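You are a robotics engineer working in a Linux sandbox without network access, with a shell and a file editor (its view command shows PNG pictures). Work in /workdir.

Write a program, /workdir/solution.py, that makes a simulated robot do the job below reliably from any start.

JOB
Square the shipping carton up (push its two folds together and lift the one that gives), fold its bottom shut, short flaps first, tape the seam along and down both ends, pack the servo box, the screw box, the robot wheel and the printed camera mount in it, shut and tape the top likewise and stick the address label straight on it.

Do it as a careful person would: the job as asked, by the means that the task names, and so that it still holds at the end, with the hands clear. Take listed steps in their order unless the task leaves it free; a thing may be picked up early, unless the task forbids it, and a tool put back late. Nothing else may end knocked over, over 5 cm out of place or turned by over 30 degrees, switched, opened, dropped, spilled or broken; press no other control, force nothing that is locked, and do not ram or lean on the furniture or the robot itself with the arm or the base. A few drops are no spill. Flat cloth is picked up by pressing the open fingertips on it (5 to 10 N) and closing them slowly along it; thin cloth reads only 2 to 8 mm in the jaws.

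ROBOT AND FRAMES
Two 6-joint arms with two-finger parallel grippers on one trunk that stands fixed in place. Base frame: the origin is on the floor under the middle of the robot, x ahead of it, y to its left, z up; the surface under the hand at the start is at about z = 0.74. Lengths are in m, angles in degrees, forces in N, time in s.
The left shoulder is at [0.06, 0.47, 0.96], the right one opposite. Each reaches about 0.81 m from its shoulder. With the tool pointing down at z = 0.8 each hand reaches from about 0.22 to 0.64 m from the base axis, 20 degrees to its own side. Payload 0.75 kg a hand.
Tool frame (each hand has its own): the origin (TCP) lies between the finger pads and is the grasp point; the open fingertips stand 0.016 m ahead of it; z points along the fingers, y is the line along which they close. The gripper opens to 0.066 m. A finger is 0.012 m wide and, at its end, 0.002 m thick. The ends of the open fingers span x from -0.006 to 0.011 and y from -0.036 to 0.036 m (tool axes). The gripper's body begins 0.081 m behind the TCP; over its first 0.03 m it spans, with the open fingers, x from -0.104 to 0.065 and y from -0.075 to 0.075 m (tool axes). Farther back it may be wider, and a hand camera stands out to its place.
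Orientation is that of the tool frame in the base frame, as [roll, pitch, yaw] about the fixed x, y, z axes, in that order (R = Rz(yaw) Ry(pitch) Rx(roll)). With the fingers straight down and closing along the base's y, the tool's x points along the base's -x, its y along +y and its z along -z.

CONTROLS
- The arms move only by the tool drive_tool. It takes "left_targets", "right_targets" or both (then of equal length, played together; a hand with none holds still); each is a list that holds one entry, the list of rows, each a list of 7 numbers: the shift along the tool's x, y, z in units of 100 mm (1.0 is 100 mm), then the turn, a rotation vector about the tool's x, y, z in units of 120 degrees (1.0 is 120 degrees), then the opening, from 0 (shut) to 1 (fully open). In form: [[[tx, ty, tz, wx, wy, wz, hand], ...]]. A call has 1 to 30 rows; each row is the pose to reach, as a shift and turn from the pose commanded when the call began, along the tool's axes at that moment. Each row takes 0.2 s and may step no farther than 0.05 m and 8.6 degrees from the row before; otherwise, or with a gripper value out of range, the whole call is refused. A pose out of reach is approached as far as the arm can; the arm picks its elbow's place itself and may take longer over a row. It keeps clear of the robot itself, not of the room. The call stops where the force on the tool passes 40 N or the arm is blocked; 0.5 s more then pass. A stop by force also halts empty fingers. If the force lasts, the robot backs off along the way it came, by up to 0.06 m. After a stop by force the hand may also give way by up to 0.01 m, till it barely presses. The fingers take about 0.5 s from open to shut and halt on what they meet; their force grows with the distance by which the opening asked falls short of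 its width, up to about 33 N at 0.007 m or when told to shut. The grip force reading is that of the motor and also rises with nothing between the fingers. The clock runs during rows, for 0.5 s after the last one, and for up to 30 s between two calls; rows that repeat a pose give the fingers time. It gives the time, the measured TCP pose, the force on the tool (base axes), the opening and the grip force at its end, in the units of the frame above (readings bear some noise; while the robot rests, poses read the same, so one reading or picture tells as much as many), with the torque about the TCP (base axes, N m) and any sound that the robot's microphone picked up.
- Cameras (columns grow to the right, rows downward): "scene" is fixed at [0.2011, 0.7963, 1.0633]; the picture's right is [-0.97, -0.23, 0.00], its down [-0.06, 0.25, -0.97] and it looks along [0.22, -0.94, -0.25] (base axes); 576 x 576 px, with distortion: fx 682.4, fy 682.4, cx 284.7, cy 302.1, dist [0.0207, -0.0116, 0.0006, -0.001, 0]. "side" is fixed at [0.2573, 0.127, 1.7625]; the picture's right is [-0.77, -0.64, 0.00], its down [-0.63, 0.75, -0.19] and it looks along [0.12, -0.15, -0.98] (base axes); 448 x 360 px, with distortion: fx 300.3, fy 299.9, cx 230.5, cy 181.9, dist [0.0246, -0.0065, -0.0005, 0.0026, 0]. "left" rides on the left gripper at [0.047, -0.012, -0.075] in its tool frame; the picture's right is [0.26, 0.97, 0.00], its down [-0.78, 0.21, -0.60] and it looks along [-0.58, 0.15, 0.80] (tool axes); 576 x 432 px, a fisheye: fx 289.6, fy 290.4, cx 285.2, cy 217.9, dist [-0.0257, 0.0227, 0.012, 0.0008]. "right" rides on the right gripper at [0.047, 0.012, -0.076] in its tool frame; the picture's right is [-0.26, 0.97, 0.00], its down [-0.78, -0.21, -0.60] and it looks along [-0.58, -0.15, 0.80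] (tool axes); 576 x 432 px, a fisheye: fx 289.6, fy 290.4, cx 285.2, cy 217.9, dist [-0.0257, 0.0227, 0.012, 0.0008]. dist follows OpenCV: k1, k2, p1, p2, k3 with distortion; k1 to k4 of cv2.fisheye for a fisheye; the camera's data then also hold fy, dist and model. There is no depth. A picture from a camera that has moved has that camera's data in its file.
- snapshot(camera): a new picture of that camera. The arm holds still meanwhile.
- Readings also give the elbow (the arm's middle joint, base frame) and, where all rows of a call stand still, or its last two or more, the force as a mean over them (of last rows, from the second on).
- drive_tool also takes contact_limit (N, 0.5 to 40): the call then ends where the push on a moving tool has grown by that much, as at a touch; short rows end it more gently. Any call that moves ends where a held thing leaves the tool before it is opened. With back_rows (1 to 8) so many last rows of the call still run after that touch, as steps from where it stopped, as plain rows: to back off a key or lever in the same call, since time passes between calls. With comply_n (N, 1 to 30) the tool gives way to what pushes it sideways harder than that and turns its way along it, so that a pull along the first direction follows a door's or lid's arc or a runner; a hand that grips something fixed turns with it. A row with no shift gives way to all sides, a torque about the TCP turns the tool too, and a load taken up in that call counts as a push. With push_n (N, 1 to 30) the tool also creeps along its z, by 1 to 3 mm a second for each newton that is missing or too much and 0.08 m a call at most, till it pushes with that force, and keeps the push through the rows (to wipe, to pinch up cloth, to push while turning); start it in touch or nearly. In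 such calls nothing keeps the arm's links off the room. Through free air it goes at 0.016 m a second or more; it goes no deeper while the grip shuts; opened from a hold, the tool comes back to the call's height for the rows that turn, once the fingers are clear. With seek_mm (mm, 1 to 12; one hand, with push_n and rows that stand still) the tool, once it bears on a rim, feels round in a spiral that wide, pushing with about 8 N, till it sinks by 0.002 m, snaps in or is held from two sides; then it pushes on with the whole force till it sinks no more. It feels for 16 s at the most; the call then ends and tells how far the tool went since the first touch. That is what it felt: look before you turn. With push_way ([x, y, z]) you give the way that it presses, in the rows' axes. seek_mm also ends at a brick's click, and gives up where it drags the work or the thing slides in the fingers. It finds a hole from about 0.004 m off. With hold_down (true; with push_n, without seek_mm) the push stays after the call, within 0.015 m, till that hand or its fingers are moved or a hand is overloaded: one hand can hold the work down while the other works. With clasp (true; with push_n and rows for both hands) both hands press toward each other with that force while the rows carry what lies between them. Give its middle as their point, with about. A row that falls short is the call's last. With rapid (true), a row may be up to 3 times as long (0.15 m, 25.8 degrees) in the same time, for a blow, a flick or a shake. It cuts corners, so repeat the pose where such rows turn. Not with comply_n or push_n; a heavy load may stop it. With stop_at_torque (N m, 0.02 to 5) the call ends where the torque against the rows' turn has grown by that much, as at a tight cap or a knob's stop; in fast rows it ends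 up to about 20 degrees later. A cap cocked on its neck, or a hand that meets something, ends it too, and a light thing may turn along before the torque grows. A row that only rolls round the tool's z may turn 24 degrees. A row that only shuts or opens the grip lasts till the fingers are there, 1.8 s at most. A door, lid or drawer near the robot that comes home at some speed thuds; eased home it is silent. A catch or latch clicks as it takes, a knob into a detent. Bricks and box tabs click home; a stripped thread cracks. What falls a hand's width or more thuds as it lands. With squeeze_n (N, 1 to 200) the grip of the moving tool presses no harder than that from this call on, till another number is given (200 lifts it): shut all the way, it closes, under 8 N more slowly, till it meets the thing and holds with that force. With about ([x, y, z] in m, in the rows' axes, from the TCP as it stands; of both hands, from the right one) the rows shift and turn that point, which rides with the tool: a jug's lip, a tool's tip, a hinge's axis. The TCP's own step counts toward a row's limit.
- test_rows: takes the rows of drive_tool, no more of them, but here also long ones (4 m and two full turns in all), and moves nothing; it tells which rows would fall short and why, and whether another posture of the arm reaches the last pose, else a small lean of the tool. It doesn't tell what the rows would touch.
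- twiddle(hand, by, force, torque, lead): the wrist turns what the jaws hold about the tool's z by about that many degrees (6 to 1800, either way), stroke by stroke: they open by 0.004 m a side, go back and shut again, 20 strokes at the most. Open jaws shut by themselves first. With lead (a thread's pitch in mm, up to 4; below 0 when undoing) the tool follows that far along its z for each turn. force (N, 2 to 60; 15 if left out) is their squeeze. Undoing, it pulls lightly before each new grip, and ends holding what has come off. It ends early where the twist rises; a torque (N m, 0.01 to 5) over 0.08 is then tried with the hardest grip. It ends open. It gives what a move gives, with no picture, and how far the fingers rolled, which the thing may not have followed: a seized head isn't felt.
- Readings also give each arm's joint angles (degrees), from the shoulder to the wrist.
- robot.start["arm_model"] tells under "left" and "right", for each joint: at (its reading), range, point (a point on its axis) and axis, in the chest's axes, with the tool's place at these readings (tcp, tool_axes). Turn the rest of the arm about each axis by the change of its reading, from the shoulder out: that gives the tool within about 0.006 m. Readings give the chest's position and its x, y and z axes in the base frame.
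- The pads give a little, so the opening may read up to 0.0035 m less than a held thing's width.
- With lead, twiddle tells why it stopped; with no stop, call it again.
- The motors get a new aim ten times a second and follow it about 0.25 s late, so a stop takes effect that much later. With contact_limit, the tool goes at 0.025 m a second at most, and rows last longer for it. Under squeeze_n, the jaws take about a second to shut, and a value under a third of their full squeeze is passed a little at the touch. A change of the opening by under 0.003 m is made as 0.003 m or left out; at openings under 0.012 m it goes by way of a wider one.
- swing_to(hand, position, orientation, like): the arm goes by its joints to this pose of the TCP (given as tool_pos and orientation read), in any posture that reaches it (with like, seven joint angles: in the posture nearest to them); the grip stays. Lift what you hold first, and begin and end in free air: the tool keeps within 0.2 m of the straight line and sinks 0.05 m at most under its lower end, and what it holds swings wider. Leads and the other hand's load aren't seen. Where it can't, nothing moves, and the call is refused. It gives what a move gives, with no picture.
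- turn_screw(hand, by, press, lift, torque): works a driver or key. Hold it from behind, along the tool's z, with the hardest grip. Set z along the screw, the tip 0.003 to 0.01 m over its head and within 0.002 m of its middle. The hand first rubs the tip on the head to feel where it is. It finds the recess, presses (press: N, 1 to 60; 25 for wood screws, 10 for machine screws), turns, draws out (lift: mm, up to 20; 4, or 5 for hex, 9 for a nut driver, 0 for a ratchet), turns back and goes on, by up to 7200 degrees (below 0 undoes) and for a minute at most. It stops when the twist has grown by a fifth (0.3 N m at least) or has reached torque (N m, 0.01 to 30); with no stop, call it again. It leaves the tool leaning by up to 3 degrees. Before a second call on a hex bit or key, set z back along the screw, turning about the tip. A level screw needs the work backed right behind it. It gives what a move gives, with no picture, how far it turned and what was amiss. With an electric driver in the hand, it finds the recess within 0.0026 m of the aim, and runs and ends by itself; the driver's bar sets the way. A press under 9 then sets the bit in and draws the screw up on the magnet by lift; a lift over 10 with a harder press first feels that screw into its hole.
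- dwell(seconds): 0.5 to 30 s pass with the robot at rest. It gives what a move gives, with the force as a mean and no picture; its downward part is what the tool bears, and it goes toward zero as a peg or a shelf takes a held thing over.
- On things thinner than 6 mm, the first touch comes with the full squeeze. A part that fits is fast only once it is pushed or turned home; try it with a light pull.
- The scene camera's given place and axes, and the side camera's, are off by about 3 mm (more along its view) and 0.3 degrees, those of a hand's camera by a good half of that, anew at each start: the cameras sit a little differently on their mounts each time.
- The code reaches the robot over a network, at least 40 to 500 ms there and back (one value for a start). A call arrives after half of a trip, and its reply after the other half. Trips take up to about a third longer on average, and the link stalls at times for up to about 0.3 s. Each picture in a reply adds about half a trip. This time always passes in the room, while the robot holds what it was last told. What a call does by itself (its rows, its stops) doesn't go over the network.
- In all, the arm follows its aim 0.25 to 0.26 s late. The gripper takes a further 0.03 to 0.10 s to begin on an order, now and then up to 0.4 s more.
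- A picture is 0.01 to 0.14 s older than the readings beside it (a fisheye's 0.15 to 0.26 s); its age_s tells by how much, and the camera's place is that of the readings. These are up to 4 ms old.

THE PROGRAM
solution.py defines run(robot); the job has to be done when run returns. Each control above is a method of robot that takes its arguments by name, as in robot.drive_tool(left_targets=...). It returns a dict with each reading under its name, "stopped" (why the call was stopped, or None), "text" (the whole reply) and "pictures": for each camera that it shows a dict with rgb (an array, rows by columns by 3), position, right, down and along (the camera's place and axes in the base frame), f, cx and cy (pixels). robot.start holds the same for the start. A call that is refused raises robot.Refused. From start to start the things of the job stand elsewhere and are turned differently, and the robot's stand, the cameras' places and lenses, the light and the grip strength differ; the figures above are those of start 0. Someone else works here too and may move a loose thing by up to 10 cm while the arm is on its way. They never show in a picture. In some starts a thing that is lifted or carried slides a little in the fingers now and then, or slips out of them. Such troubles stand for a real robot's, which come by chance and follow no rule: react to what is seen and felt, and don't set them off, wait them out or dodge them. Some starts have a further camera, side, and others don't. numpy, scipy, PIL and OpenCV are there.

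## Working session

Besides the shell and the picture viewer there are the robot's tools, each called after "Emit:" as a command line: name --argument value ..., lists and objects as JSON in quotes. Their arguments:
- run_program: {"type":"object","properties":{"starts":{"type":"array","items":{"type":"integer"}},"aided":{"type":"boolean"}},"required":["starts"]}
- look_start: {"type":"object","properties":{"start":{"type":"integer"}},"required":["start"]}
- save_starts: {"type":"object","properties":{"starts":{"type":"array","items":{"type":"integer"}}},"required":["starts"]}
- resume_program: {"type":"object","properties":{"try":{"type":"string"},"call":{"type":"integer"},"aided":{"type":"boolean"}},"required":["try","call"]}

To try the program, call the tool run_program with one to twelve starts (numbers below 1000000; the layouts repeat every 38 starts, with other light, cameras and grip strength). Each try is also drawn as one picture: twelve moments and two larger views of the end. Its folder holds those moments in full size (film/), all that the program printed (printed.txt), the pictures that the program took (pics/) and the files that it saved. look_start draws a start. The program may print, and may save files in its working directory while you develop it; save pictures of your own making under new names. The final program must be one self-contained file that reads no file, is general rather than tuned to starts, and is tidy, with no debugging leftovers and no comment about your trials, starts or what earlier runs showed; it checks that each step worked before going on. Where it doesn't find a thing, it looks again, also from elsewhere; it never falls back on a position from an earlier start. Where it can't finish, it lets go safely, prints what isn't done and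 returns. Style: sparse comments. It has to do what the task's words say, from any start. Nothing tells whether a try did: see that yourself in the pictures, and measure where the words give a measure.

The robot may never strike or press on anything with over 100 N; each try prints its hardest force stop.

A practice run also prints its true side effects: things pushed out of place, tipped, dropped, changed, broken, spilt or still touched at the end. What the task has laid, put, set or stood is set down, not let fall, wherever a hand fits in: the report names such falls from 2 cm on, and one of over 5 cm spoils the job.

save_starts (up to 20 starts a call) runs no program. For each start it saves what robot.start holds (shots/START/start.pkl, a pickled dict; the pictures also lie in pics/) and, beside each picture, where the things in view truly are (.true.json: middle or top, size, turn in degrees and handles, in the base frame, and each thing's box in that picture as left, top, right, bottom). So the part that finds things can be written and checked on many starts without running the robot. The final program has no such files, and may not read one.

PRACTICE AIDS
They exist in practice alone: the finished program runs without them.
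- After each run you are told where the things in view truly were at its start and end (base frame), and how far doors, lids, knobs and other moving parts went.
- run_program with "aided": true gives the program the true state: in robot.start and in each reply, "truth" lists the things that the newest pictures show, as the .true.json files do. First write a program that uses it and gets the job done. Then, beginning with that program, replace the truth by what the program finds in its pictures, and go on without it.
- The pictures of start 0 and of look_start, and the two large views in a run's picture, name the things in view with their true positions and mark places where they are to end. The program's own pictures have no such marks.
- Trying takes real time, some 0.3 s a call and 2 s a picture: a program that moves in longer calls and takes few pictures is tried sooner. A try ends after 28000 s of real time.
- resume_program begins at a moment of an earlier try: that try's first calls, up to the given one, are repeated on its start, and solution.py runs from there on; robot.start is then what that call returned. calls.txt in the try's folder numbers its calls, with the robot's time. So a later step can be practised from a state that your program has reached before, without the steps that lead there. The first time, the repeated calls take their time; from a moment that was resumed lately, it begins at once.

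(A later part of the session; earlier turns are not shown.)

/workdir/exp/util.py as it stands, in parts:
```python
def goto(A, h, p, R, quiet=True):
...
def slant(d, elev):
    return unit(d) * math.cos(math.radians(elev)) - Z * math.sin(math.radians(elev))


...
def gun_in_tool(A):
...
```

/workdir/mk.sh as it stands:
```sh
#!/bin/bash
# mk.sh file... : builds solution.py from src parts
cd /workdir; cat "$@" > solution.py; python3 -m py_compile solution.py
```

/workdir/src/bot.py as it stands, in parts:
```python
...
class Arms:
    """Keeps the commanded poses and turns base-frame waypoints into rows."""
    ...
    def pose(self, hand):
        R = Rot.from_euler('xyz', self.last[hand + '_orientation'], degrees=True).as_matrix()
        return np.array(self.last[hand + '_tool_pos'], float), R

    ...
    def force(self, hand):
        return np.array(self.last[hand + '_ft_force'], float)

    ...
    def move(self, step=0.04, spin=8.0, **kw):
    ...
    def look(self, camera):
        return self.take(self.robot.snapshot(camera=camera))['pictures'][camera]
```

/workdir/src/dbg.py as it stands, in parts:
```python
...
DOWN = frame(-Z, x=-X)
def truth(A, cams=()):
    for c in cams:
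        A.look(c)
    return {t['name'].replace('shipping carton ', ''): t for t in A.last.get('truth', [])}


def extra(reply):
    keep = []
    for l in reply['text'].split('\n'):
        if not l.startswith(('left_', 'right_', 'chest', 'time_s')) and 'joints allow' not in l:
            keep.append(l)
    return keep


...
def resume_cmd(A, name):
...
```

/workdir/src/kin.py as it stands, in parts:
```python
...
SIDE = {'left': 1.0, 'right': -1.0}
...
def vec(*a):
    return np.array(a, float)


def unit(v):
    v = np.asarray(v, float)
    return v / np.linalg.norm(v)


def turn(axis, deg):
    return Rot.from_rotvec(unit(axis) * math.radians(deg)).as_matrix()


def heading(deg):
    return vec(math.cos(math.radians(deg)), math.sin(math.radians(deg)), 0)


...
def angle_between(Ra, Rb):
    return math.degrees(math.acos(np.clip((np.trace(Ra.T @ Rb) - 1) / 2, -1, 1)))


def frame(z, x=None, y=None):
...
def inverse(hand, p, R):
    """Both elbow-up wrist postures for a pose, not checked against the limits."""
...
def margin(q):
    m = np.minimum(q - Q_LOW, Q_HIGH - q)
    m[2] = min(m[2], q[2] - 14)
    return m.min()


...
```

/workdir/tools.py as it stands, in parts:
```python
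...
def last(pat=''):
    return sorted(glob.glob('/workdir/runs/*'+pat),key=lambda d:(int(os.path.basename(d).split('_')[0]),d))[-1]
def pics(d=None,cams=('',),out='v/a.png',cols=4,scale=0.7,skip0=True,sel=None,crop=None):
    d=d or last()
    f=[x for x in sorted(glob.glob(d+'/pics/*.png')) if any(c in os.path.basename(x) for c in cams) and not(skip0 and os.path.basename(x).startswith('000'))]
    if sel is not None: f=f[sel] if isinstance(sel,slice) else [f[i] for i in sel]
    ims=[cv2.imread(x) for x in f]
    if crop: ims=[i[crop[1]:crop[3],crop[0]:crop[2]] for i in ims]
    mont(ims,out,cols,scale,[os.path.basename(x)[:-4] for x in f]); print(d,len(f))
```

View /workdir/v/a.png

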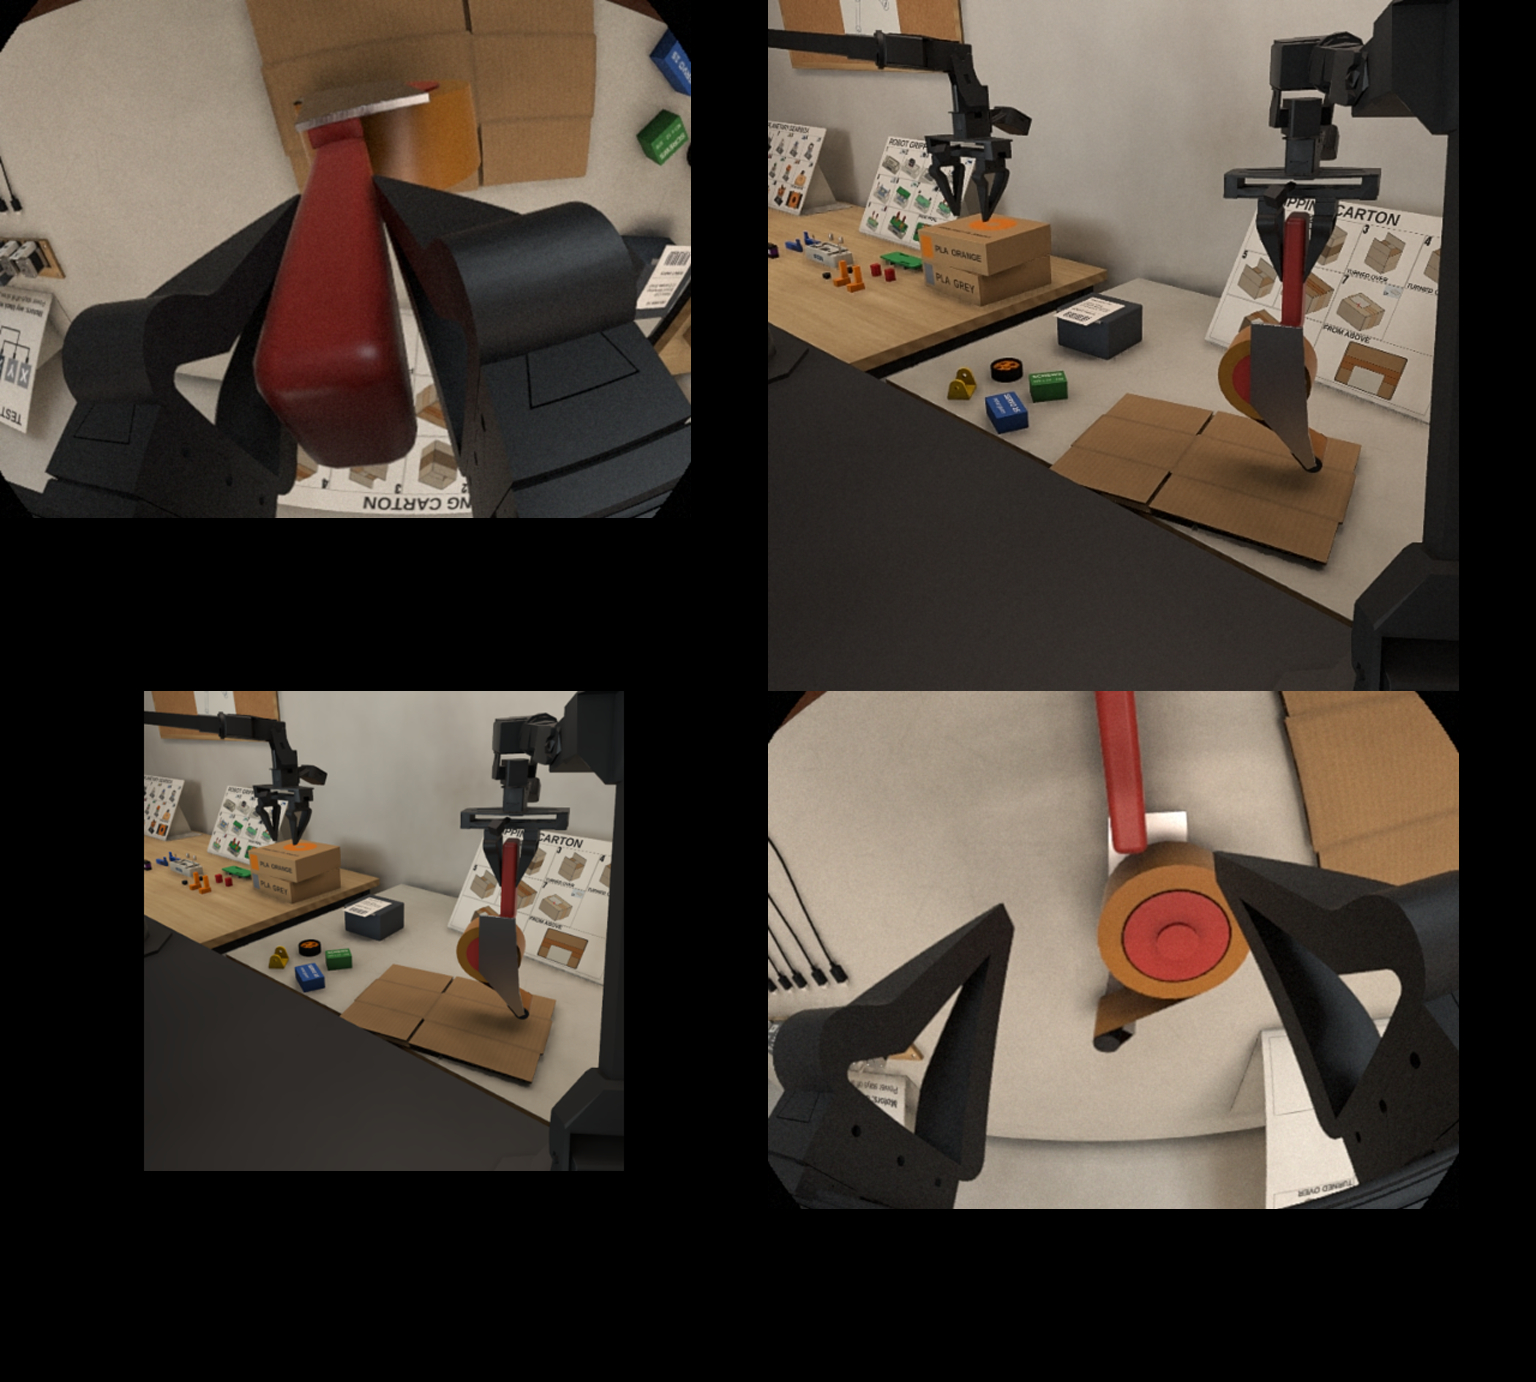

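```bash
cd /workdir; cat > exp/e8.py <<'EOF'


def st(A, tag, r=None):
    p, R = A.pose('right')
    ro = p + R @ vec(0, -0.032, 0.226)
    c = truth(A).get('shipping carton')
    print(tag, 't=%.0f' % A.last['time_s'], 'roller', ro.round(3), 'lag', ((A.cmd['right'][0] - p) * 1000).round(0), 'F', A.force('right'), 'dR %.1f' % angle_between(R, A.cmd['right'][1]), gun_in_tool(A), c and c['centre'], [e for e in extra(A.last) if 'stops so far' not in e])


def run(robot):
    A = Arms(robot)
    resume_cmd(A, '011_start1')
    u = heading(-77); w = heading(13)
    c = vec(0.392, -0.043, 0)
    goto(A, 'left', vec(0.33, 0.1, 0.85), frame(slant(heading(-62), 40), x=Z))
    R = turn(Z, 13) @ DOWN
    def at(uu, z, R=R):
        return (c + uu * u + z * Z - R @ vec(0, -0.032, 0.226), R)
    A.move(right=[at(0.06, 0.80)]); st(A, 'above'); A.look('scene'); A.look('left')
    print([t['name'] for t in A.last['truth']])
    for z in (0.78, 0.77, 0.762, 0.754, 0.746):
        A.move(right=[at(0.06, z)], step=0.01); st(A, 'z%.3f' % z)
    A.look('scene'); A.look('left')
    for uu in (0.08, 0.10, 0.13, 0.16):
        A.move(right=[at(uu, 0.746)], step=0.01); st(A, 'u%.3f' % uu)
    A.look('scene'); A.look('left')
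    for z in (0.77, 0.79):
        A.move(right=[at(0.16, z)], step=0.01); st(A, 'z%.3f' % z)
    A.look('scene'); A.look('left')
    for z in (0.81, 0.84):
        A.move(right=[at(0.16, z)], step=0.01); st(A, 'z%.3f' % z)
    A.look('scene'); A.look('left')
    print([t['name'] for t in A.last['truth']])
EOF
./mk.sh src/kin.py src/bot.py src/cam.py src/dbg.py exp/util.py exp/e8.py
```

```text
(no output)
```

Emit:
resume_program --try "011_start1" --call 25 --aided true

```text
start 1: the program ran to its end; ended at 50 s after 25 calls; force stops 0; side effects: tape gun is still touched; picture: runs/012_start1/film.png
truly, at the start (base frame, m): shipping carton middle [0.392, -0.043, 0.742], turned -77.0 degrees; servo box middle [0.318, 0.176, 0.754], turned -115.0 degrees; shipping carton inside top [0.349, -0.053, 0.818], turned -77.0 degrees; screw box middle [0.414, 0.184, 0.756], turned -37.0 degrees; robot wheel middle [0.418, 0.288, 0.751], turned 68.0 degrees; printed camera mount middle [0.33, 0.297, 0.757], turned 37.0 degrees; address label middle [0.592, 0.253, 0.815], turned -87.0 degrees; shipping carton left bottom flap middle [0.303, -0.032, 0.748], turned to 0.0 degrees (shut 90.0, open 0.0); shipping carton front bottom flap middle [0.305, -0.062, 0.742], turned to 0.0 degrees (shut 90.0, open 0.0); shipping carton left wall middle [0.385, -0.013, 0.748], turned to 2.0 degrees (shut 90.0, open 0.0); shipping carton back bottom flap middle [0.339, -0.208, 0.751], turned to 0.0 degrees (shut 90.0, open 0.0); shipping carton back wall middle [0.425, -0.189, 0.751], turned to 178.0 degrees (shut 90.0, open 0.0); shipping carton right bottom flap middle [0.349, -0.237, 0.744], turned to -0.0 degrees (shut 90.0, open 0.0); shipping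 carton left top flap middle [0.468, 0.005, 0.748], turned to 0.0 degrees (shut 90.0, open 0.0); shipping carton front top flap middle [0.479, -0.023, 0.742], turned to 0.0 degrees (shut 90.0, open 0.0); shipping carton back top flap middle [0.512, -0.169, 0.751], turned to 0.0 degrees (shut 90.0, open 0.0)
truly, at the end (base frame, m): shipping carton middle [0.392, -0.043, 0.742], turned -77.0 degrees; servo box middle [0.318, 0.176, 0.754], turned -115.0 degrees; shipping carton inside top [0.349, -0.053, 0.819], turned -77.0 degrees; screw box middle [0.414, 0.184, 0.756], turned -37.0 degrees; robot wheel middle [0.418, 0.288, 0.751], turned 68.0 degrees; printed camera mount middle [0.33, 0.297, 0.757], turned 37.0 degrees; address label middle [0.592, 0.253, 0.815], turned -87.0 degrees; red tape gun middle [0.434, -0.153, 0.959], turned -26.0 degrees; shipping carton left wall middle [0.386, -0.013, 0.748], turned to 2.0 degrees (shut 90.0, open 0.0); shipping carton left bottom flap middle [0.303, -0.032, 0.748], turned to 0.0 degrees (shut 90.0, open 0.0); shipping carton left top flap middle [0.468, 0.005, 0.748], turned to 0.0 degrees (shut 90.0, open 0.0); shipping carton front bottom flap middle [0.306, -0.062, 0.742], turned to -0.0 degrees (shut 90.0, open 0.0); shipping carton front top flap middle [0.479, -0.023, 0.742], turned to 0.0 degrees (shut 90.0, open 0.0); shipping carton back wall middle [0.425, -0.189, 0.751], turned to 178.0 degrees (shut 90.0, open 0.0); shipping carton back top flap middle [0.512, -0.169, 0.751], turned to 0.4 degrees (shut 90.0, open 0.0); shipping carton back bottom flap middle [0.339, -0.209, 0.751], turned to 0.0 degrees (shut 90.0, open 0.0)
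truly, parts that move: shipping carton left bottom flap turns from 90 (shut) to 0 (open) degrees: 0 at the start, 0 to 0 on the way, 0 at the end; shipping carton front bottom flap turns from 90 (shut) to 0 (open) degrees: 0 at the start, 0 to 0 on the way, -0 at the end; shipping carton left wall turns from 90 (shut) to 0 (open) degrees: 2 at the start, 2 to 2 on the way, 2 at the end; shipping carton back bottom flap turns from 90 (shut) to 0 (open) degrees: 0 at the start, 0 to 0 on the way, 0 at the end; shipping carton back wall turns from 90 (shut) to 0 (open) degrees: 178 at the start, 178 to 178 on the way, 178 at the end; shipping carton right bottom flap turns from 90 (shut) to 0 (open) degrees: -0 at the start, -0 to -0 on the way, -0 at the end; shipping carton left top flap turns from 90 (shut) to 0 (open) degrees: 0 at the start, 0 to 0 on the way, 0 at the end; shipping carton front top flap turns from 90 (shut) to 0 (open) degrees: 0 at the start, 0 to 0 on the way, 0 at the end
n front top flap', 'shipping carton back wall', 'shipping carton back bottom flap', 'shipping carton back top flap']
z0.780 t=36 roller [ 0.403 -0.102  0.777] lag [ 1. -1.  4.] F [ 6.4  9.5 13.5] dR 0.7 h [-7.  1.  6.] pitch -5.6 roll -4.8 [0.392, -0.043, 0.742] []
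z0.770 t=37 roller [ 0.404 -0.101  0.77 ] lag [ 2. -1.  0.] F [ 6.1  9.7 15.1] dR 0.6 h [-6.  2.  6.] pitch -6.4 roll -9.6 [0.392, -0.043, 0.742] []
z0.762 t=37 roller [ 0.407 -0.101  0.769] lag [ 1. -0. -7.] F [ 3.5  6.4 20.6] dR 0.8 h [-7.  2.  5.] pitch -6.4 roll -9.8 [0.392, -0.043, 0.742] []
z0.754 t=38 roller [ 0.411 -0.1    0.769] lag [  1.   0. -15.] F [ 2.3  6.  25.2] dR 1.6 h [-6.  2.  5.] pitch -6.6 roll -10.4 [0.392, -0.043, 0.742] []
z0.746 t=39 roller [ 0.414 -0.097  0.768] lag [  0.  -1. -22.] F [ 2.9  7.  31.1] dR 2.4 h [-6.  2.  5.] pitch -7.0 roll -11.0 [0.392, -0.043, 0.742] []
u0.080 t=41 roller [ 0.418 -0.109  0.767] lag [  3.  -7. -21.] F [ 3.4  8.9 27.6] dR 3.3 h [-7.  1.  4.] pitch -7.6 roll -10.4 [0.392, -0.043, 0.745] []
u0.100 t=42 roller [ 0.425 -0.136  0.762] lag [ -2.  -2. -16.] F [ 3.9  6.8 24.3] dR 2.4 h [-8.  2.  2.] pitch -10.5 roll -10.2 [0.392, -0.043, 0.745] []
u0.130 t=43 roller [ 0.431 -0.167  0.755] lag [-2. -2. -8.] F [ 5.2  6.7 16. ] dR 2.0 h [-8.  2. -1.] pitch -15.6 roll -9.1 [0.392, -0.043, 0.745] []
u0.160 t=44 roller [ 0.438 -0.197  0.753] lag [-3. -2. -7.] F [ 5.3  6.7 16.6] dR 1.9 h [-8.  2. -1.] pitch -15.7 roll -9.0 [0.392, -0.043, 0.745] []
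z0.770 t=46 roller [ 0.421 -0.205  0.76 ] lag [ 3.  2. 11.] F [-9.6 -6.9 -5.4] dR 1.6 h [-8.  1. -0.] pitch -13.6 roll -8.0 [0.392, -0.043, 0.745] []
z0.790 t=47 roller [ 0.42  -0.206  0.778] lag [ 2.  2. 13.] F [-8.9 -6.4 -8. ] dR 1.8 h [-10.   1.   2.] pitch -6.2 roll -3.7 [0.392, -0.043, 0.742] []
z0.810 t=48 roller [ 0.422 -0.204  0.798] lag [ 1.  2. 12.] F [-10.   -7.9  -9.5] dR 1.6 h [-10.   1.   1.] pitch -6.0 roll -3.8 [0.392, -0.043, 0.742] []
z0.840 t=50 roller [ 0.422 -0.204  0.829] lag [ 1.  1. 12.] F [-10.2  -8.8 -10.2] dR 1.6 h [-11.   0.   1.] pitch -5.6 roll -3.1 [0.392, -0.043, 0.742] []
['shipping carton', 'servo box', 'shipping carton inside', 'screw box', 'robot wheel', 'printed camera mount', 'address label', 'red tape gun', 'shipping carton left wall', 'shipping carton left bottom flap', 'shipping carton left top flap', 'shipping carton front bottom flap', 'shipping carton front top flap', 'shipping carton back wall', 'shipping carton back top flap', 'shipping carton back bottom flap']
```

```bash
cd /workdir; python3 -c "
from tools import *
pics(cams=('scene',),cols=3,scale=2,crop=(230,230,520,480))
pics(cams=('left',),cols=3,scale=1,out='v/b.png')
"
```

```text
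/workdir/runs/012_start1 6
/workdir/runs/012_start1 5
```

View /workdir/v/a.png

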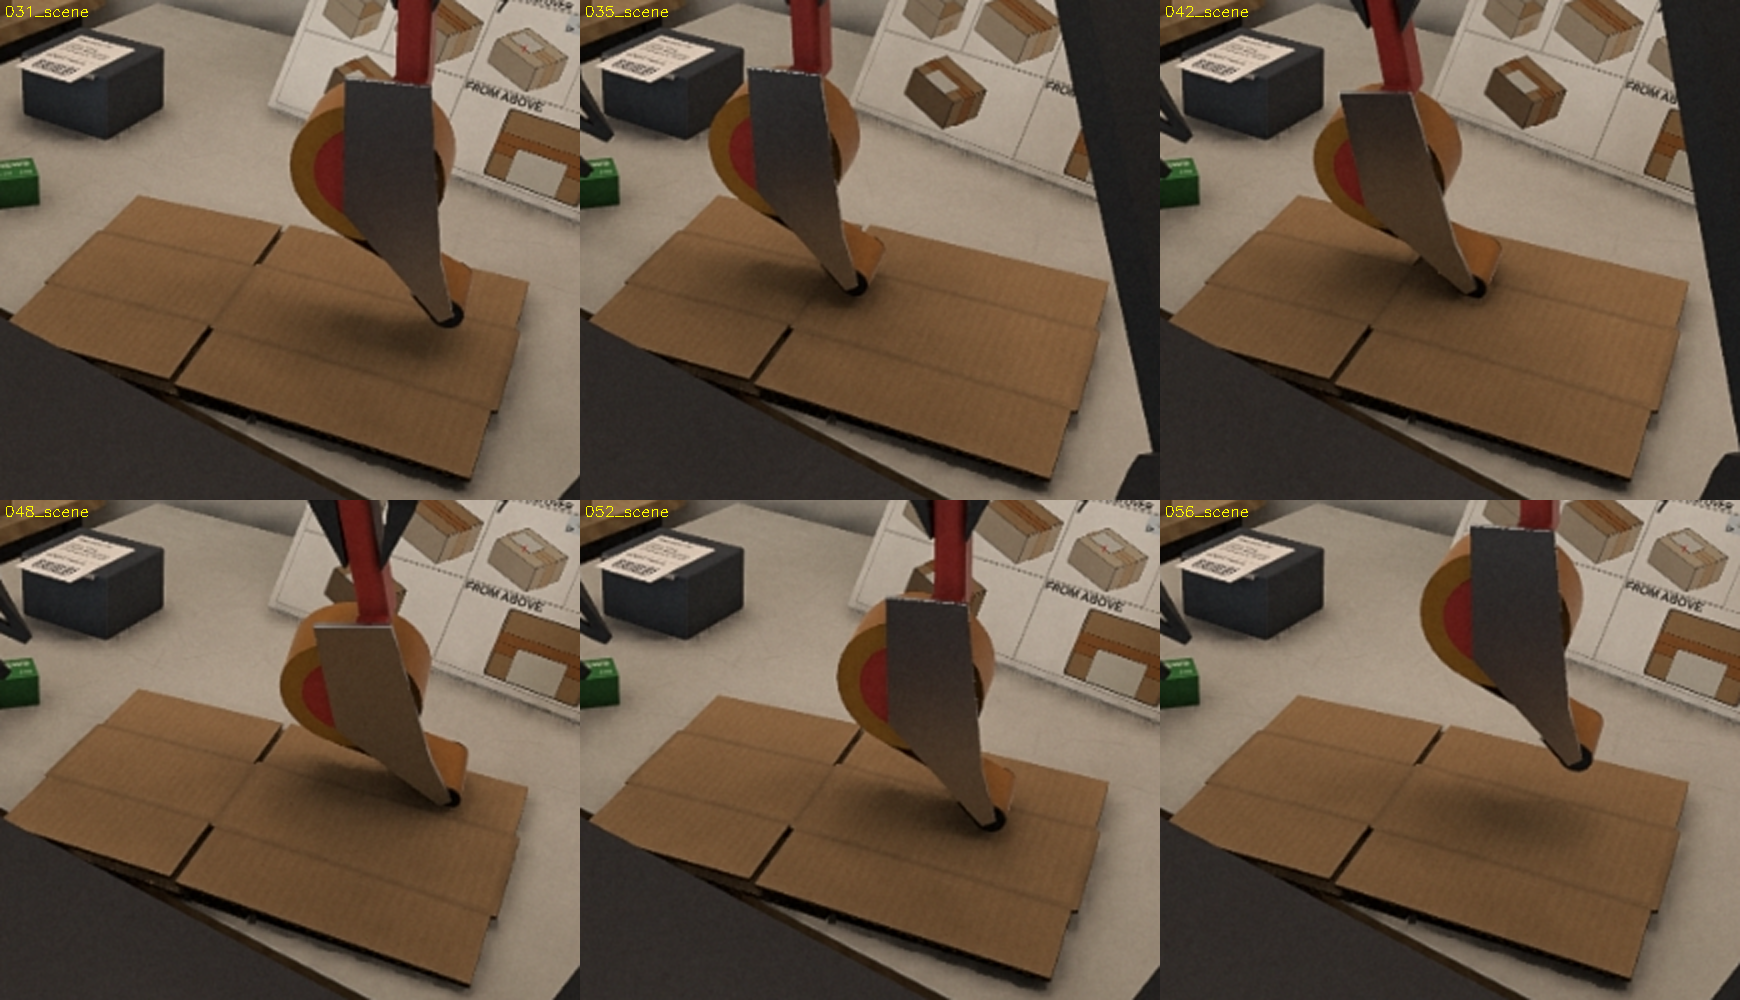

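View /workdir/v/b.png

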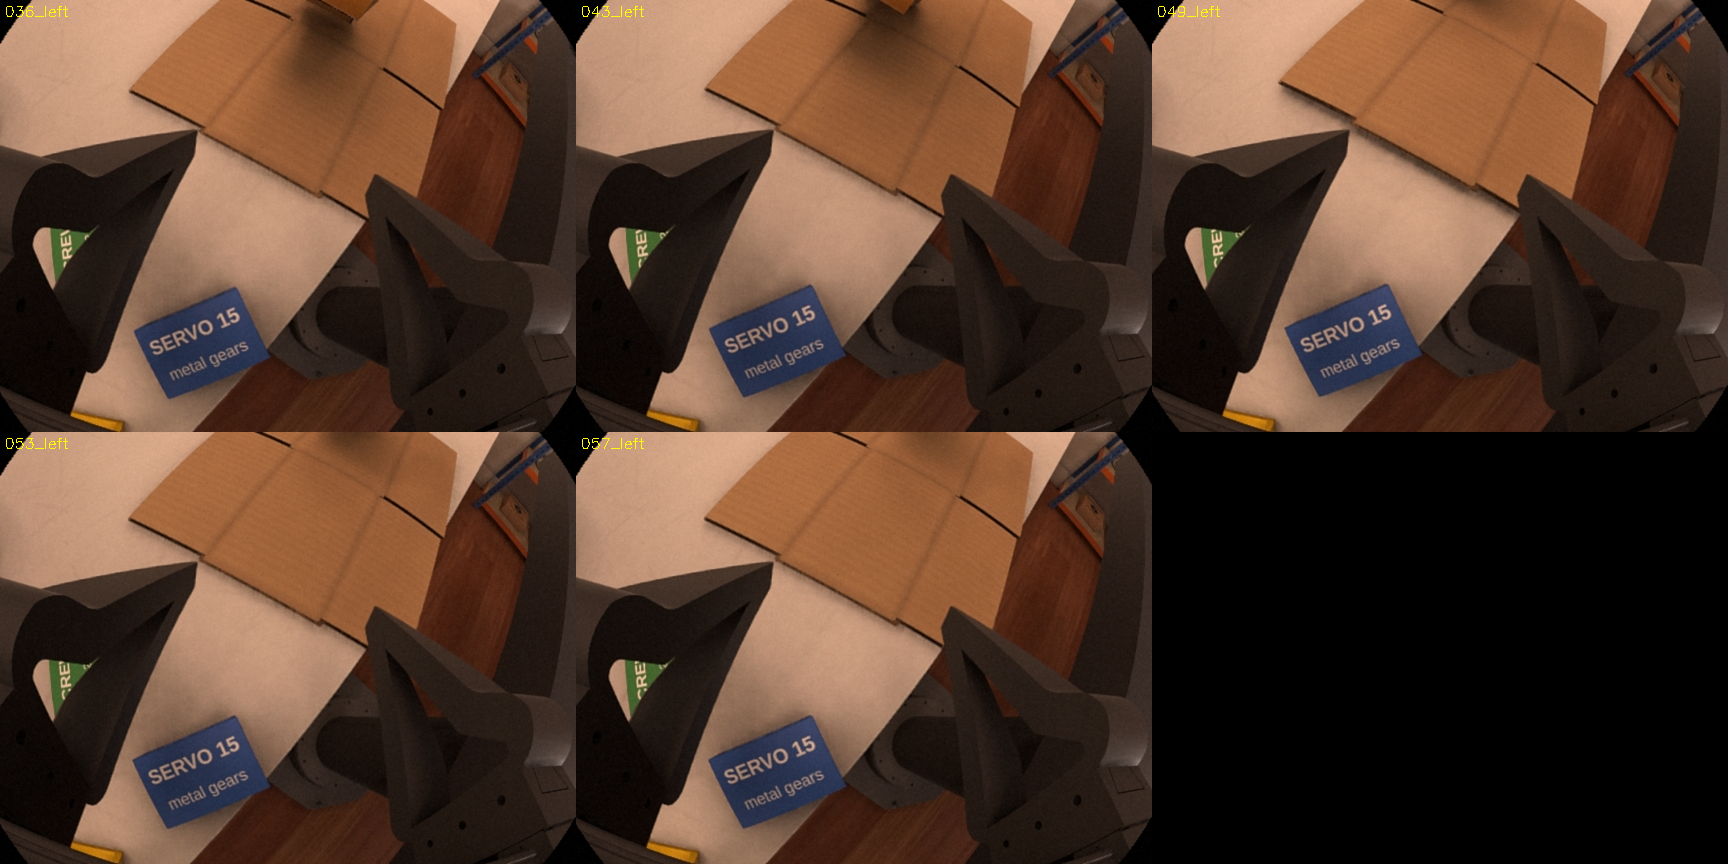

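```bash
cd /workdir; cat >> exp/util.py <<'EOF'


def cam_in_tool(h):
    s = SIDE[h]
    return vec(0.047, -0.012 * s, -0.075), Rot.from_matrix(np.column_stack([[0.26 * s, 0.97, 0], [-0.78, 0.21 * s, -0.6], [-0.58, 0.15 * s, 0.8]])).as_matrix()


def aim(h, eye, target, up=Z, above=12):
    """tool pose with the camera at eye and target `above` degrees over the picture's middle"""
    o, C = cam_in_tool(h)
    along = unit(target - eye)
    W = frame(along, y=-up)
    W = turn(W[:, 0], -above) @ W
    R = W @ C.T
    return eye - R @ o, R


def st(A, tag, r=None):
    p, R = A.pose('right')
    ro = p + R @ vec(0, -0.032, 0.226)
    c = truth(A).get('shipping carton')
    print(tag, 't=%.0f' % A.last['time_s'], 'ro', ro.round(3), 'lag', ((A.cmd['right'][0] - p) * 1000).round(0), 'F', A.force('right').round(0), 'dR %.1f' % angle_between(R, A.cmd['right'][1]), gun_in_tool(A), c and c['centre'], [e for e in extra(A.last) if 'stops so far' not in e] or '')
EOF
cat > exp/e8.py <<'EOF'


def run(robot):
    A = Arms(robot)
    resume_cmd(A, '011_start1')
    tgt = vec(0.40, -0.03, 0.87)
    def at(p, R):
        return (p - R @ vec(0, -0.032, 0.226), R)
    eye = tgt + vec(-0.06, 0.15, 0.02)
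    p, R = aim('left', eye, tgt)
    print(p, R[:, 2], inverse('left', p, R))
    goto(A, 'left', p, R)
    for yaw in (13, 55, 100, 145, 190):
        R = turn(Z, yaw) @ DOWN
        A.move(right=[at(tgt + 0.012 * Z, R)]); st(A, 'yaw %d' % yaw); A.look('left')
    for yaw in (100, 13, -30, -75):
        R = turn(Z, yaw) @ DOWN
        A.move(right=[at(tgt + 0.04 * Z, R)]); st(A, 'yaw %d' % yaw); A.look('left')
EOF
./mk.sh src/kin.py src/bot.py src/cam.py src/dbg.py exp/util.py exp/e8.py
```

```text
(no output)
```

Emit:
resume_program --try "011_start1" --call 25 --aided true

```text
start 1: the program ran to its end; ended at 40 s after 19 calls; force stops 0; side effects: tape gun is still touched; picture: runs/013_start1/film.png
truly, at the start (base frame, m): shipping carton middle [0.392, -0.043, 0.742], turned -77.0 degrees; servo box middle [0.318, 0.176, 0.754], turned -115.0 degrees; shipping carton inside top [0.349, -0.053, 0.818], turned -77.0 degrees; screw box middle [0.414, 0.184, 0.756], turned -37.0 degrees; robot wheel middle [0.418, 0.288, 0.751], turned 68.0 degrees; printed camera mount middle [0.33, 0.297, 0.757], turned 37.0 degrees; address label middle [0.592, 0.253, 0.815], turned -87.0 degrees; shipping carton left bottom flap middle [0.303, -0.032, 0.748], turned to 0.0 degrees (shut 90.0, open 0.0); shipping carton front bottom flap middle [0.305, -0.062, 0.742], turned to 0.0 degrees (shut 90.0, open 0.0); shipping carton left wall middle [0.385, -0.013, 0.748], turned to 2.0 degrees (shut 90.0, open 0.0); shipping carton back bottom flap middle [0.339, -0.208, 0.751], turned to 0.0 degrees (shut 90.0, open 0.0); shipping carton back wall middle [0.425, -0.189, 0.751], turned to 178.0 degrees (shut 90.0, open 0.0); shipping carton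 right bottom flap middle [0.349, -0.237, 0.744], turned to -0.0 degrees (shut 90.0, open 0.0); shipping carton left top flap middle [0.468, 0.005, 0.748], turned to 0.0 degrees (shut 90.0, open 0.0); shipping carton front top flap middle [0.479, -0.023, 0.742], turned to 0.0 degrees (shut 90.0, open 0.0); shipping carton back top flap middle [0.512, -0.169, 0.751], turned to 0.0 degrees (shut 90.0, open 0.0)
truly, at the end (base frame, m): shipping carton middle [0.392, -0.043, 0.742], turned -77.0 degrees; servo box middle [0.318, 0.176, 0.754], turned -115.0 degrees; shipping carton inside top [0.349, -0.053, 0.818], turned -77.0 degrees; screw box middle [0.414, 0.184, 0.756], turned -37.0 degrees; robot wheel middle [0.418, 0.288, 0.751], turned 68.0 degrees; printed camera mount middle [0.33, 0.297, 0.757], turned 37.0 degrees; address label middle [0.592, 0.253, 0.815], turned -87.0 degrees; red tape gun middle [0.392, -0.062, 0.963], turned -18.0 degrees; shipping carton left wall middle [0.385, -0.013, 0.748], turned to 2.0 degrees (shut 90.0, open 0.0); shipping carton left bottom flap middle [0.303, -0.032, 0.748], turned to 0.0 degrees (shut 90.0, open 0.0); shipping carton left top flap middle [0.468, 0.005, 0.748], turned to 0.0 degrees (shut 90.0, open 0.0); shipping carton front bottom flap middle [0.305, -0.062, 0.742], turned to 0.0 degrees (shut 90.0, open 0.0); shipping carton back wall middle [0.425, -0.189, 0.751], turned to 178.0 degrees (shut 90.0, open 0.0); shipping carton front top flap middle [0.479, -0.023, 0.742], turned to 0.0 degrees (shut 90.0, open 0.0); shipping carton back bottom flap middle [0.339, -0.208, 0.751], turned to 0.0 degrees (shut 90.0, open 0.0); shipping carton back top flap middle [0.512, -0.169, 0.751], turned to 0.0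 degrees (shut 90.0, open 0.0)
truly, parts that move: shipping carton left bottom flap turns from 90 (shut) to 0 (open) degrees: 0 at the start, 0 to 0 on the way, 0 at the end; shipping carton front bottom flap turns from 90 (shut) to 0 (open) degrees: 0 at the start, 0 to 0 on the way, 0 at the end; shipping carton left wall turns from 90 (shut) to 0 (open) degrees: 2 at the start, 2 to 2 on the way, 2 at the end; shipping carton back bottom flap turns from 90 (shut) to 0 (open) degrees: 0 at the start, 0 to 0 on the way, 0 at the end; shipping carton back wall turns from 90 (shut) to 0 (open) degrees: 178 at the start, 178 to 178 on the way, 178 at the end; shipping carton right bottom flap turns from 90 (shut) to 0 (open) degrees: -0 at the start, -0 to -0 on the way, -0 at the end; shipping carton left top flap turns from 90 (shut) to 0 (open) degrees: 0 at the start, 0 to 0 on the way, 0 at the end; shipping carton front top flap turns from 90 (shut) to 0 (open) degrees: 0 at the start, 0 to 0 on the way, 0 at the end
1.0557, -94.0144, 170.497 ])]
refused it found no way there; nothing moved
yaw 13 t=31 ro [ 0.404 -0.12   0.84 ] lag [0. 0. 0.] F [-6. -7. -6.] dR 0.0 h [-5.  2.  8.] pitch -5.1 roll -3.4 [0.392, -0.043, 0.742] ['right hand out of reach, approached as far as the arm can: row 4 (row 4: the arm is stretched; short by 0.02 m and 0.0 degrees)']
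yaw 55 t=32 ro [ 0.406 -0.118  0.842] lag [0. 0. 0.] F [-1. -2. -4.] dR 0.0 h [-5.  3.  7.] pitch -5.4 roll -3.7 [0.392, -0.043, 0.742] ['right hand out of reach, approached as far as the arm can: row 1 (row 1: the arm is stretched; short by 0.014 m and 6.0 degrees)']
yaw 100 t=33 ro [ 0.407 -0.115  0.841] lag [0. 0. 0.] F [ 1.  0. -4.] dR 0.0 h [-5.  2.  8.] pitch -4.7 roll -3.4 [0.392, -0.043, 0.742] ['right hand out of reach, approached as far as the arm can: row 2 (row 2: the arm is stretched; short by 0.008 m and 8.0 degrees)']
yaw 145 t=34 ro [ 0.411 -0.112  0.84 ] lag [0. 0. 0.] F [ 0. -1. -4.] dR 0.0 h [-6.  2.  8.] pitch -3.8 roll -3.7 [0.392, -0.043, 0.742] ['right hand out of reach, approached as far as the arm can: row 2 (row 2: the arm is stretched; short by 0.003 m and 4.0 degrees)']
yaw 190 t=35 ro [ 0.415 -0.108  0.84 ] lag [0. 0. 0.] F [ 2.  1. -6.] dR 0.0 h [-6.  1.  8.] pitch -3.3 roll -3.1 [0.392, -0.043, 0.742] ['right hand out of reach, approached as far as the arm can: row 2 (row 2: the arm is stretched; short by 0.003 m and 4.0 degrees)']
yaw 100 t=36 ro [ 0.415 -0.107  0.84 ] lag [0. 0. 0.] F [ 3.  2. -5.] dR 0.0 h [-6.  2.  8.] pitch -3.5 roll -3.1 [0.392, -0.043, 0.742] ['right hand out of reach, approached as far as the arm can: row 1 (row 1: the arm is stretched; short by 0.01 m and 6.0 degrees)']
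yaw 13 t=38 ro [ 0.415 -0.107  0.84 ] lag [0. 0. 0.] F [ 2.  2. -6.] dR 0.0 h [-5.  2.  8.] pitch -3.9 roll -3.5 [0.392, -0.043, 0.742] ['right hand out of reach, approached as far as the arm can: row 1 (row 1: the arm is stretched; short by 0.019 m and 6.0 degrees)']
yaw -30 t=38 ro [ 0.414 -0.107  0.84 ] lag [0. 0. 0.] F [ 2.  2. -6.] dR 0.0 h [-6.  2.  7.] pitch -3.7 roll -3.6 [0.392, -0.043, 0.742] ['right hand out of reach, approached as far as the arm can: row 1 (row 1: the arm is stretched; short by 0.011 m and 7.0 degrees)']
yaw -75 t=40 ro [ 0.413 -0.107  0.84 ] lag [0. 0. 0.] F [ 1.  2. -6.] dR 0.0 h [-6.  2.  8.] pitch -3.5 roll -3.4 [0.392, -0.043, 0.742] ['right hand out of reach, approached as far as the arm can: row 1 (row 1: the arm is stretched; short by 0.006 m and 6.0 degrees)']
```

```bash
cd /workdir; cat > exp/e8.py <<'EOF'


def run(robot):
    A = Arms(robot)
    resume_cmd(A, '011_start1')
    tgt = vec(0.40, -0.14, 0.81)
    def at(p, R):
        return (p - R @ vec(0, -0.032, 0.226), R)
    eye = tgt + vec(-0.04, 0.17, 0.01)
    p, R = aim('left', eye, tgt, -Z)
    goto(A, 'left', p, R)
    for yaw in (13, 55, 100, 145, 190):
        R = turn(Z, yaw) @ DOWN
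        A.move(right=[at(tgt + 0.012 * Z, R)]); st(A, 'yaw %d' % yaw); A.look('left')
    for yaw in (13, -30, -75):
        R = turn(Z, yaw) @ DOWN
        A.move(right=[at(tgt + 0.012 * Z, R)]); st(A, 'yaw %d' % yaw); A.look('left')
EOF
cat > chk.py <<'EOF'
from tools import *
exec(open('/workdir/src/bot.py').read()); DOWN = frame(-Z, x=-X); exec(open('/workdir/exp/util.py').read())
def ik(h,p,R):
    return [(q.round(0),round(margin(q))) for q in inverse(h,p,R)]
EOF
python3 -c "
from chk import *
tgt = vec(0.40, -0.14, 0.81)
eye = tgt + vec(-0.04, 0.17, 0.01)
p,R=aim('left',eye,tgt,-Z); print(p,R[:,2],ik('left',p,R))
for yaw in (13,55,100,145,190,-30,-75):
    R = turn(Z, yaw) @ DOWN
    print(yaw, ik('right',tgt+0.012*Z-R@vec(0,-0.032,0.226),R)[:1])
"
./mk.sh src/kin.py src/bot.py src/cam.py src/dbg.py exp/util.py exp/e8.py
```

```text
[ 0.3801 -0.0567  0.8276] [ 0.2046 -0.859  -0.4694] [(array([  52.,   42.,   95.,  126.,   27., -156.]), 19), (array([ 52.,  42.,  95., -54., -27.,  24.]), 28)]
13 [(array([ 47.,  28.,  51.,   0., 100.,  34.]), 26)]
55 [(array([48., 23., 61., -0., 97., -7.]), 29)]
100 [(array([ 46.,  18.,  68.,  -0.,  94., -54.]), 32)]
145 [(array([  43.,   17.,   70.,   -0.,   93., -102.]), 33)]
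190 [(array([  41.,   20.,   65.,   -0.,   95., -149.]), 26)]
-30 [(array([ 45.,  33.,  44.,   0., 103.,  75.]), 23)]
-75 [(array([ 42.,  32.,  46.,   0., 102., 117.]), 24)]
```

Emit:
resume_program --try "011_start1" --call 25 --aided true

```text
start 1: the program ran to its end; ended at 51 s after 17 calls; force stops 0; side effects: tape gun is still touched; picture: runs/014_start1/film.png
truly, at the start (base frame, m): shipping carton middle [0.392, -0.043, 0.742], turned -77.0 degrees; servo box middle [0.318, 0.176, 0.754], turned -115.0 degrees; shipping carton inside top [0.349, -0.053, 0.818], turned -77.0 degrees; screw box middle [0.414, 0.184, 0.756], turned -37.0 degrees; robot wheel middle [0.418, 0.288, 0.751], turned 68.0 degrees; printed camera mount middle [0.33, 0.297, 0.757], turned 37.0 degrees; address label middle [0.592, 0.253, 0.815], turned -87.0 degrees; shipping carton left bottom flap middle [0.303, -0.032, 0.748], turned to 0.0 degrees (shut 90.0, open 0.0); shipping carton front bottom flap middle [0.305, -0.062, 0.742], turned to 0.0 degrees (shut 90.0, open 0.0); shipping carton left wall middle [0.385, -0.013, 0.748], turned to 2.0 degrees (shut 90.0, open 0.0); shipping carton back bottom flap middle [0.339, -0.208, 0.751], turned to 0.0 degrees (shut 90.0, open 0.0); shipping carton back wall middle [0.425, -0.189, 0.751], turned to 178.0 degrees (shut 90.0, open 0.0); shipping carton right bottom flap middle [0.349, -0.237, 0.744], turned to -0.0 degrees (shut 90.0, open 0.0); shipping carton left top flap middle [0.468, 0.005, 0.748], turned to 0.0 degrees (shut 90.0, open 0.0); shipping carton front top flap middle [0.479, -0.023, 0.742], turned to 0.0 degrees (shut 90.0, open 0.0); shipping carton back top flap middle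 [0.512, -0.169, 0.751], turned to 0.0 degrees (shut 90.0, open 0.0)
truly, at the end (base frame, m): servo box middle [0.318, 0.176, 0.754], turned -115.0 degrees; shipping carton inside top [0.349, -0.053, 0.818], turned -77.0 degrees; screw box middle [0.414, 0.184, 0.756], turned -37.0 degrees; robot wheel middle [0.418, 0.288, 0.751], turned 68.0 degrees; printed camera mount middle [0.33, 0.297, 0.757], turned 37.0 degrees; address label middle [0.592, 0.253, 0.815], turned -87.0 degrees; shipping carton left wall middle [0.385, -0.013, 0.748], turned to 2.0 degrees (shut 90.0, open 0.0); shipping carton left bottom flap middle [0.303, -0.032, 0.748], turned to 0.0 degrees (shut 90.0, open 0.0); shipping carton front bottom flap middle [0.305, -0.062, 0.742], turned to 0.0 degrees (shut 90.0, open 0.0); shipping carton left top flap middle [0.468, 0.005, 0.748], turned to 0.0 degrees (shut 90.0, open 0.0); shipping carton front top flap middle [0.479, -0.023, 0.742], turned to 0.0 degrees (shut 90.0, open 0.0); red tape gun middle [0.452, -0.139, 0.928], turned -82.0 degrees; shipping carton back wall middle [0.425, -0.189, 0.751], turned to 178.0 degrees (shut 90.0, open 0.0); shipping carton back bottom flap middle [0.339, -0.208, 0.751], turned to 0.0 degrees (shut 90.0, open 0.0); shipping carton back top flap middle [0.512, -0.169, 0.751], turned to 0.0 degrees (shut 90.0, open 0.0); shipping carton right bottom flap middle [0.349, -0.237, 0.744], turned to -0.0 degrees (shut 90.0, open 0.0)
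truly, parts that move: shipping carton left bottom flap turns from 90 (shut) to 0 (open) degrees: 0 at the start, 0 to 0 on the way, 0 at the end; shipping carton front bottom flap turns from 90 (shut) to 0 (open) degrees: 0 at the start, 0 to 0 on the way, 0 at the end; shipping carton left wall turns from 90 (shut) to 0 (open) degrees: 2 at the start, 2 to 2 on the way, 2 at the end; shipping carton back bottom flap turns from 90 (shut) to 0 (open) degrees: 0 at the start, 0 to 0 on the way, 0 at the end; shipping carton back wall turns from 90 (shut) to 0 (open) degrees: 178 at the start, 178 to 178 on the way, 178 at the end; shipping carton right bottom flap turns from 90 (shut) to 0 (open) degrees: -0 at the start, -0 to -0 on the way, -0 at the end; shipping carton left top flap turns from 90 (shut) to 0 (open) degrees: 0 at the start, 0 to 0 on the way, 0 at the end; shipping carton front top flap turns from 90 (shut) to 0 (open) degrees: 0 at the start, 0 to 0 on the way, 0 at the end
yaw 13 t=33 ro [ 0.391 -0.145  0.81 ] lag [ 4.  1. 12.] F [-8. -9. -9.] dR 1.6 h [-7.  2.  7.] pitch -5.4 roll -3.6 [0.392, -0.043, 0.742] 
yaw 55 t=36 ro [ 0.394 -0.147  0.8  ] lag [-2. -1. 22.] F [12. 12.  0.] dR 2.9 h [-7. -1.  6.] pitch -2.7 roll -3.8 None 
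yaw 100 t=38 ro [ 0.393 -0.146  0.801] lag [-1. -2. 20.] F [11. 11. -2.] dR 2.8 h [-5. -3.  6.] pitch -0.7 roll -1.9 None 
yaw 145 t=40 ro [ 0.395 -0.145  0.801] lag [-2. -3. 19.] F [11. 10. -1.] dR 2.7 h [-3. -2.  7.] pitch 0.1 roll 0.8 None 
yaw 190 t=42 ro [ 0.394 -0.144  0.811] lag [ 2.  0. 10.] F [-10.  -8.  -8.] dR 1.3 h [-3.  1.  7.] pitch -2.1 roll 2.7 None 
yaw 13 t=47 ro [ 0.396 -0.147  0.811] lag [-1.  2. 12.] F [ -9. -12.  -9.] dR 1.8 h [-7.  1.  7.] pitch -5.5 roll -3.3 None 
yaw -30 t=49 ro [ 0.394 -0.144  0.811] lag [ 2. -1. 12.] F [-11. -11. -10.] dR 1.7 h [-6.  2.  8.] pitch -5.2 roll -1.7 None 
yaw -75 t=51 ro [ 0.393 -0.144  0.805] lag [-0. -2. 18.] F [ 7.  6. -1.] dR 2.3 h [-5.  2.  9.] pitch -5.0 roll 1.0 None
```

```bash
cd /workdir; python3 -c "
from tools import *
pics(cams=('left',),cols=4,scale=1.6,crop=(160,20,440,300))
"
```

```text
/workdir/runs/014_start1 8
```

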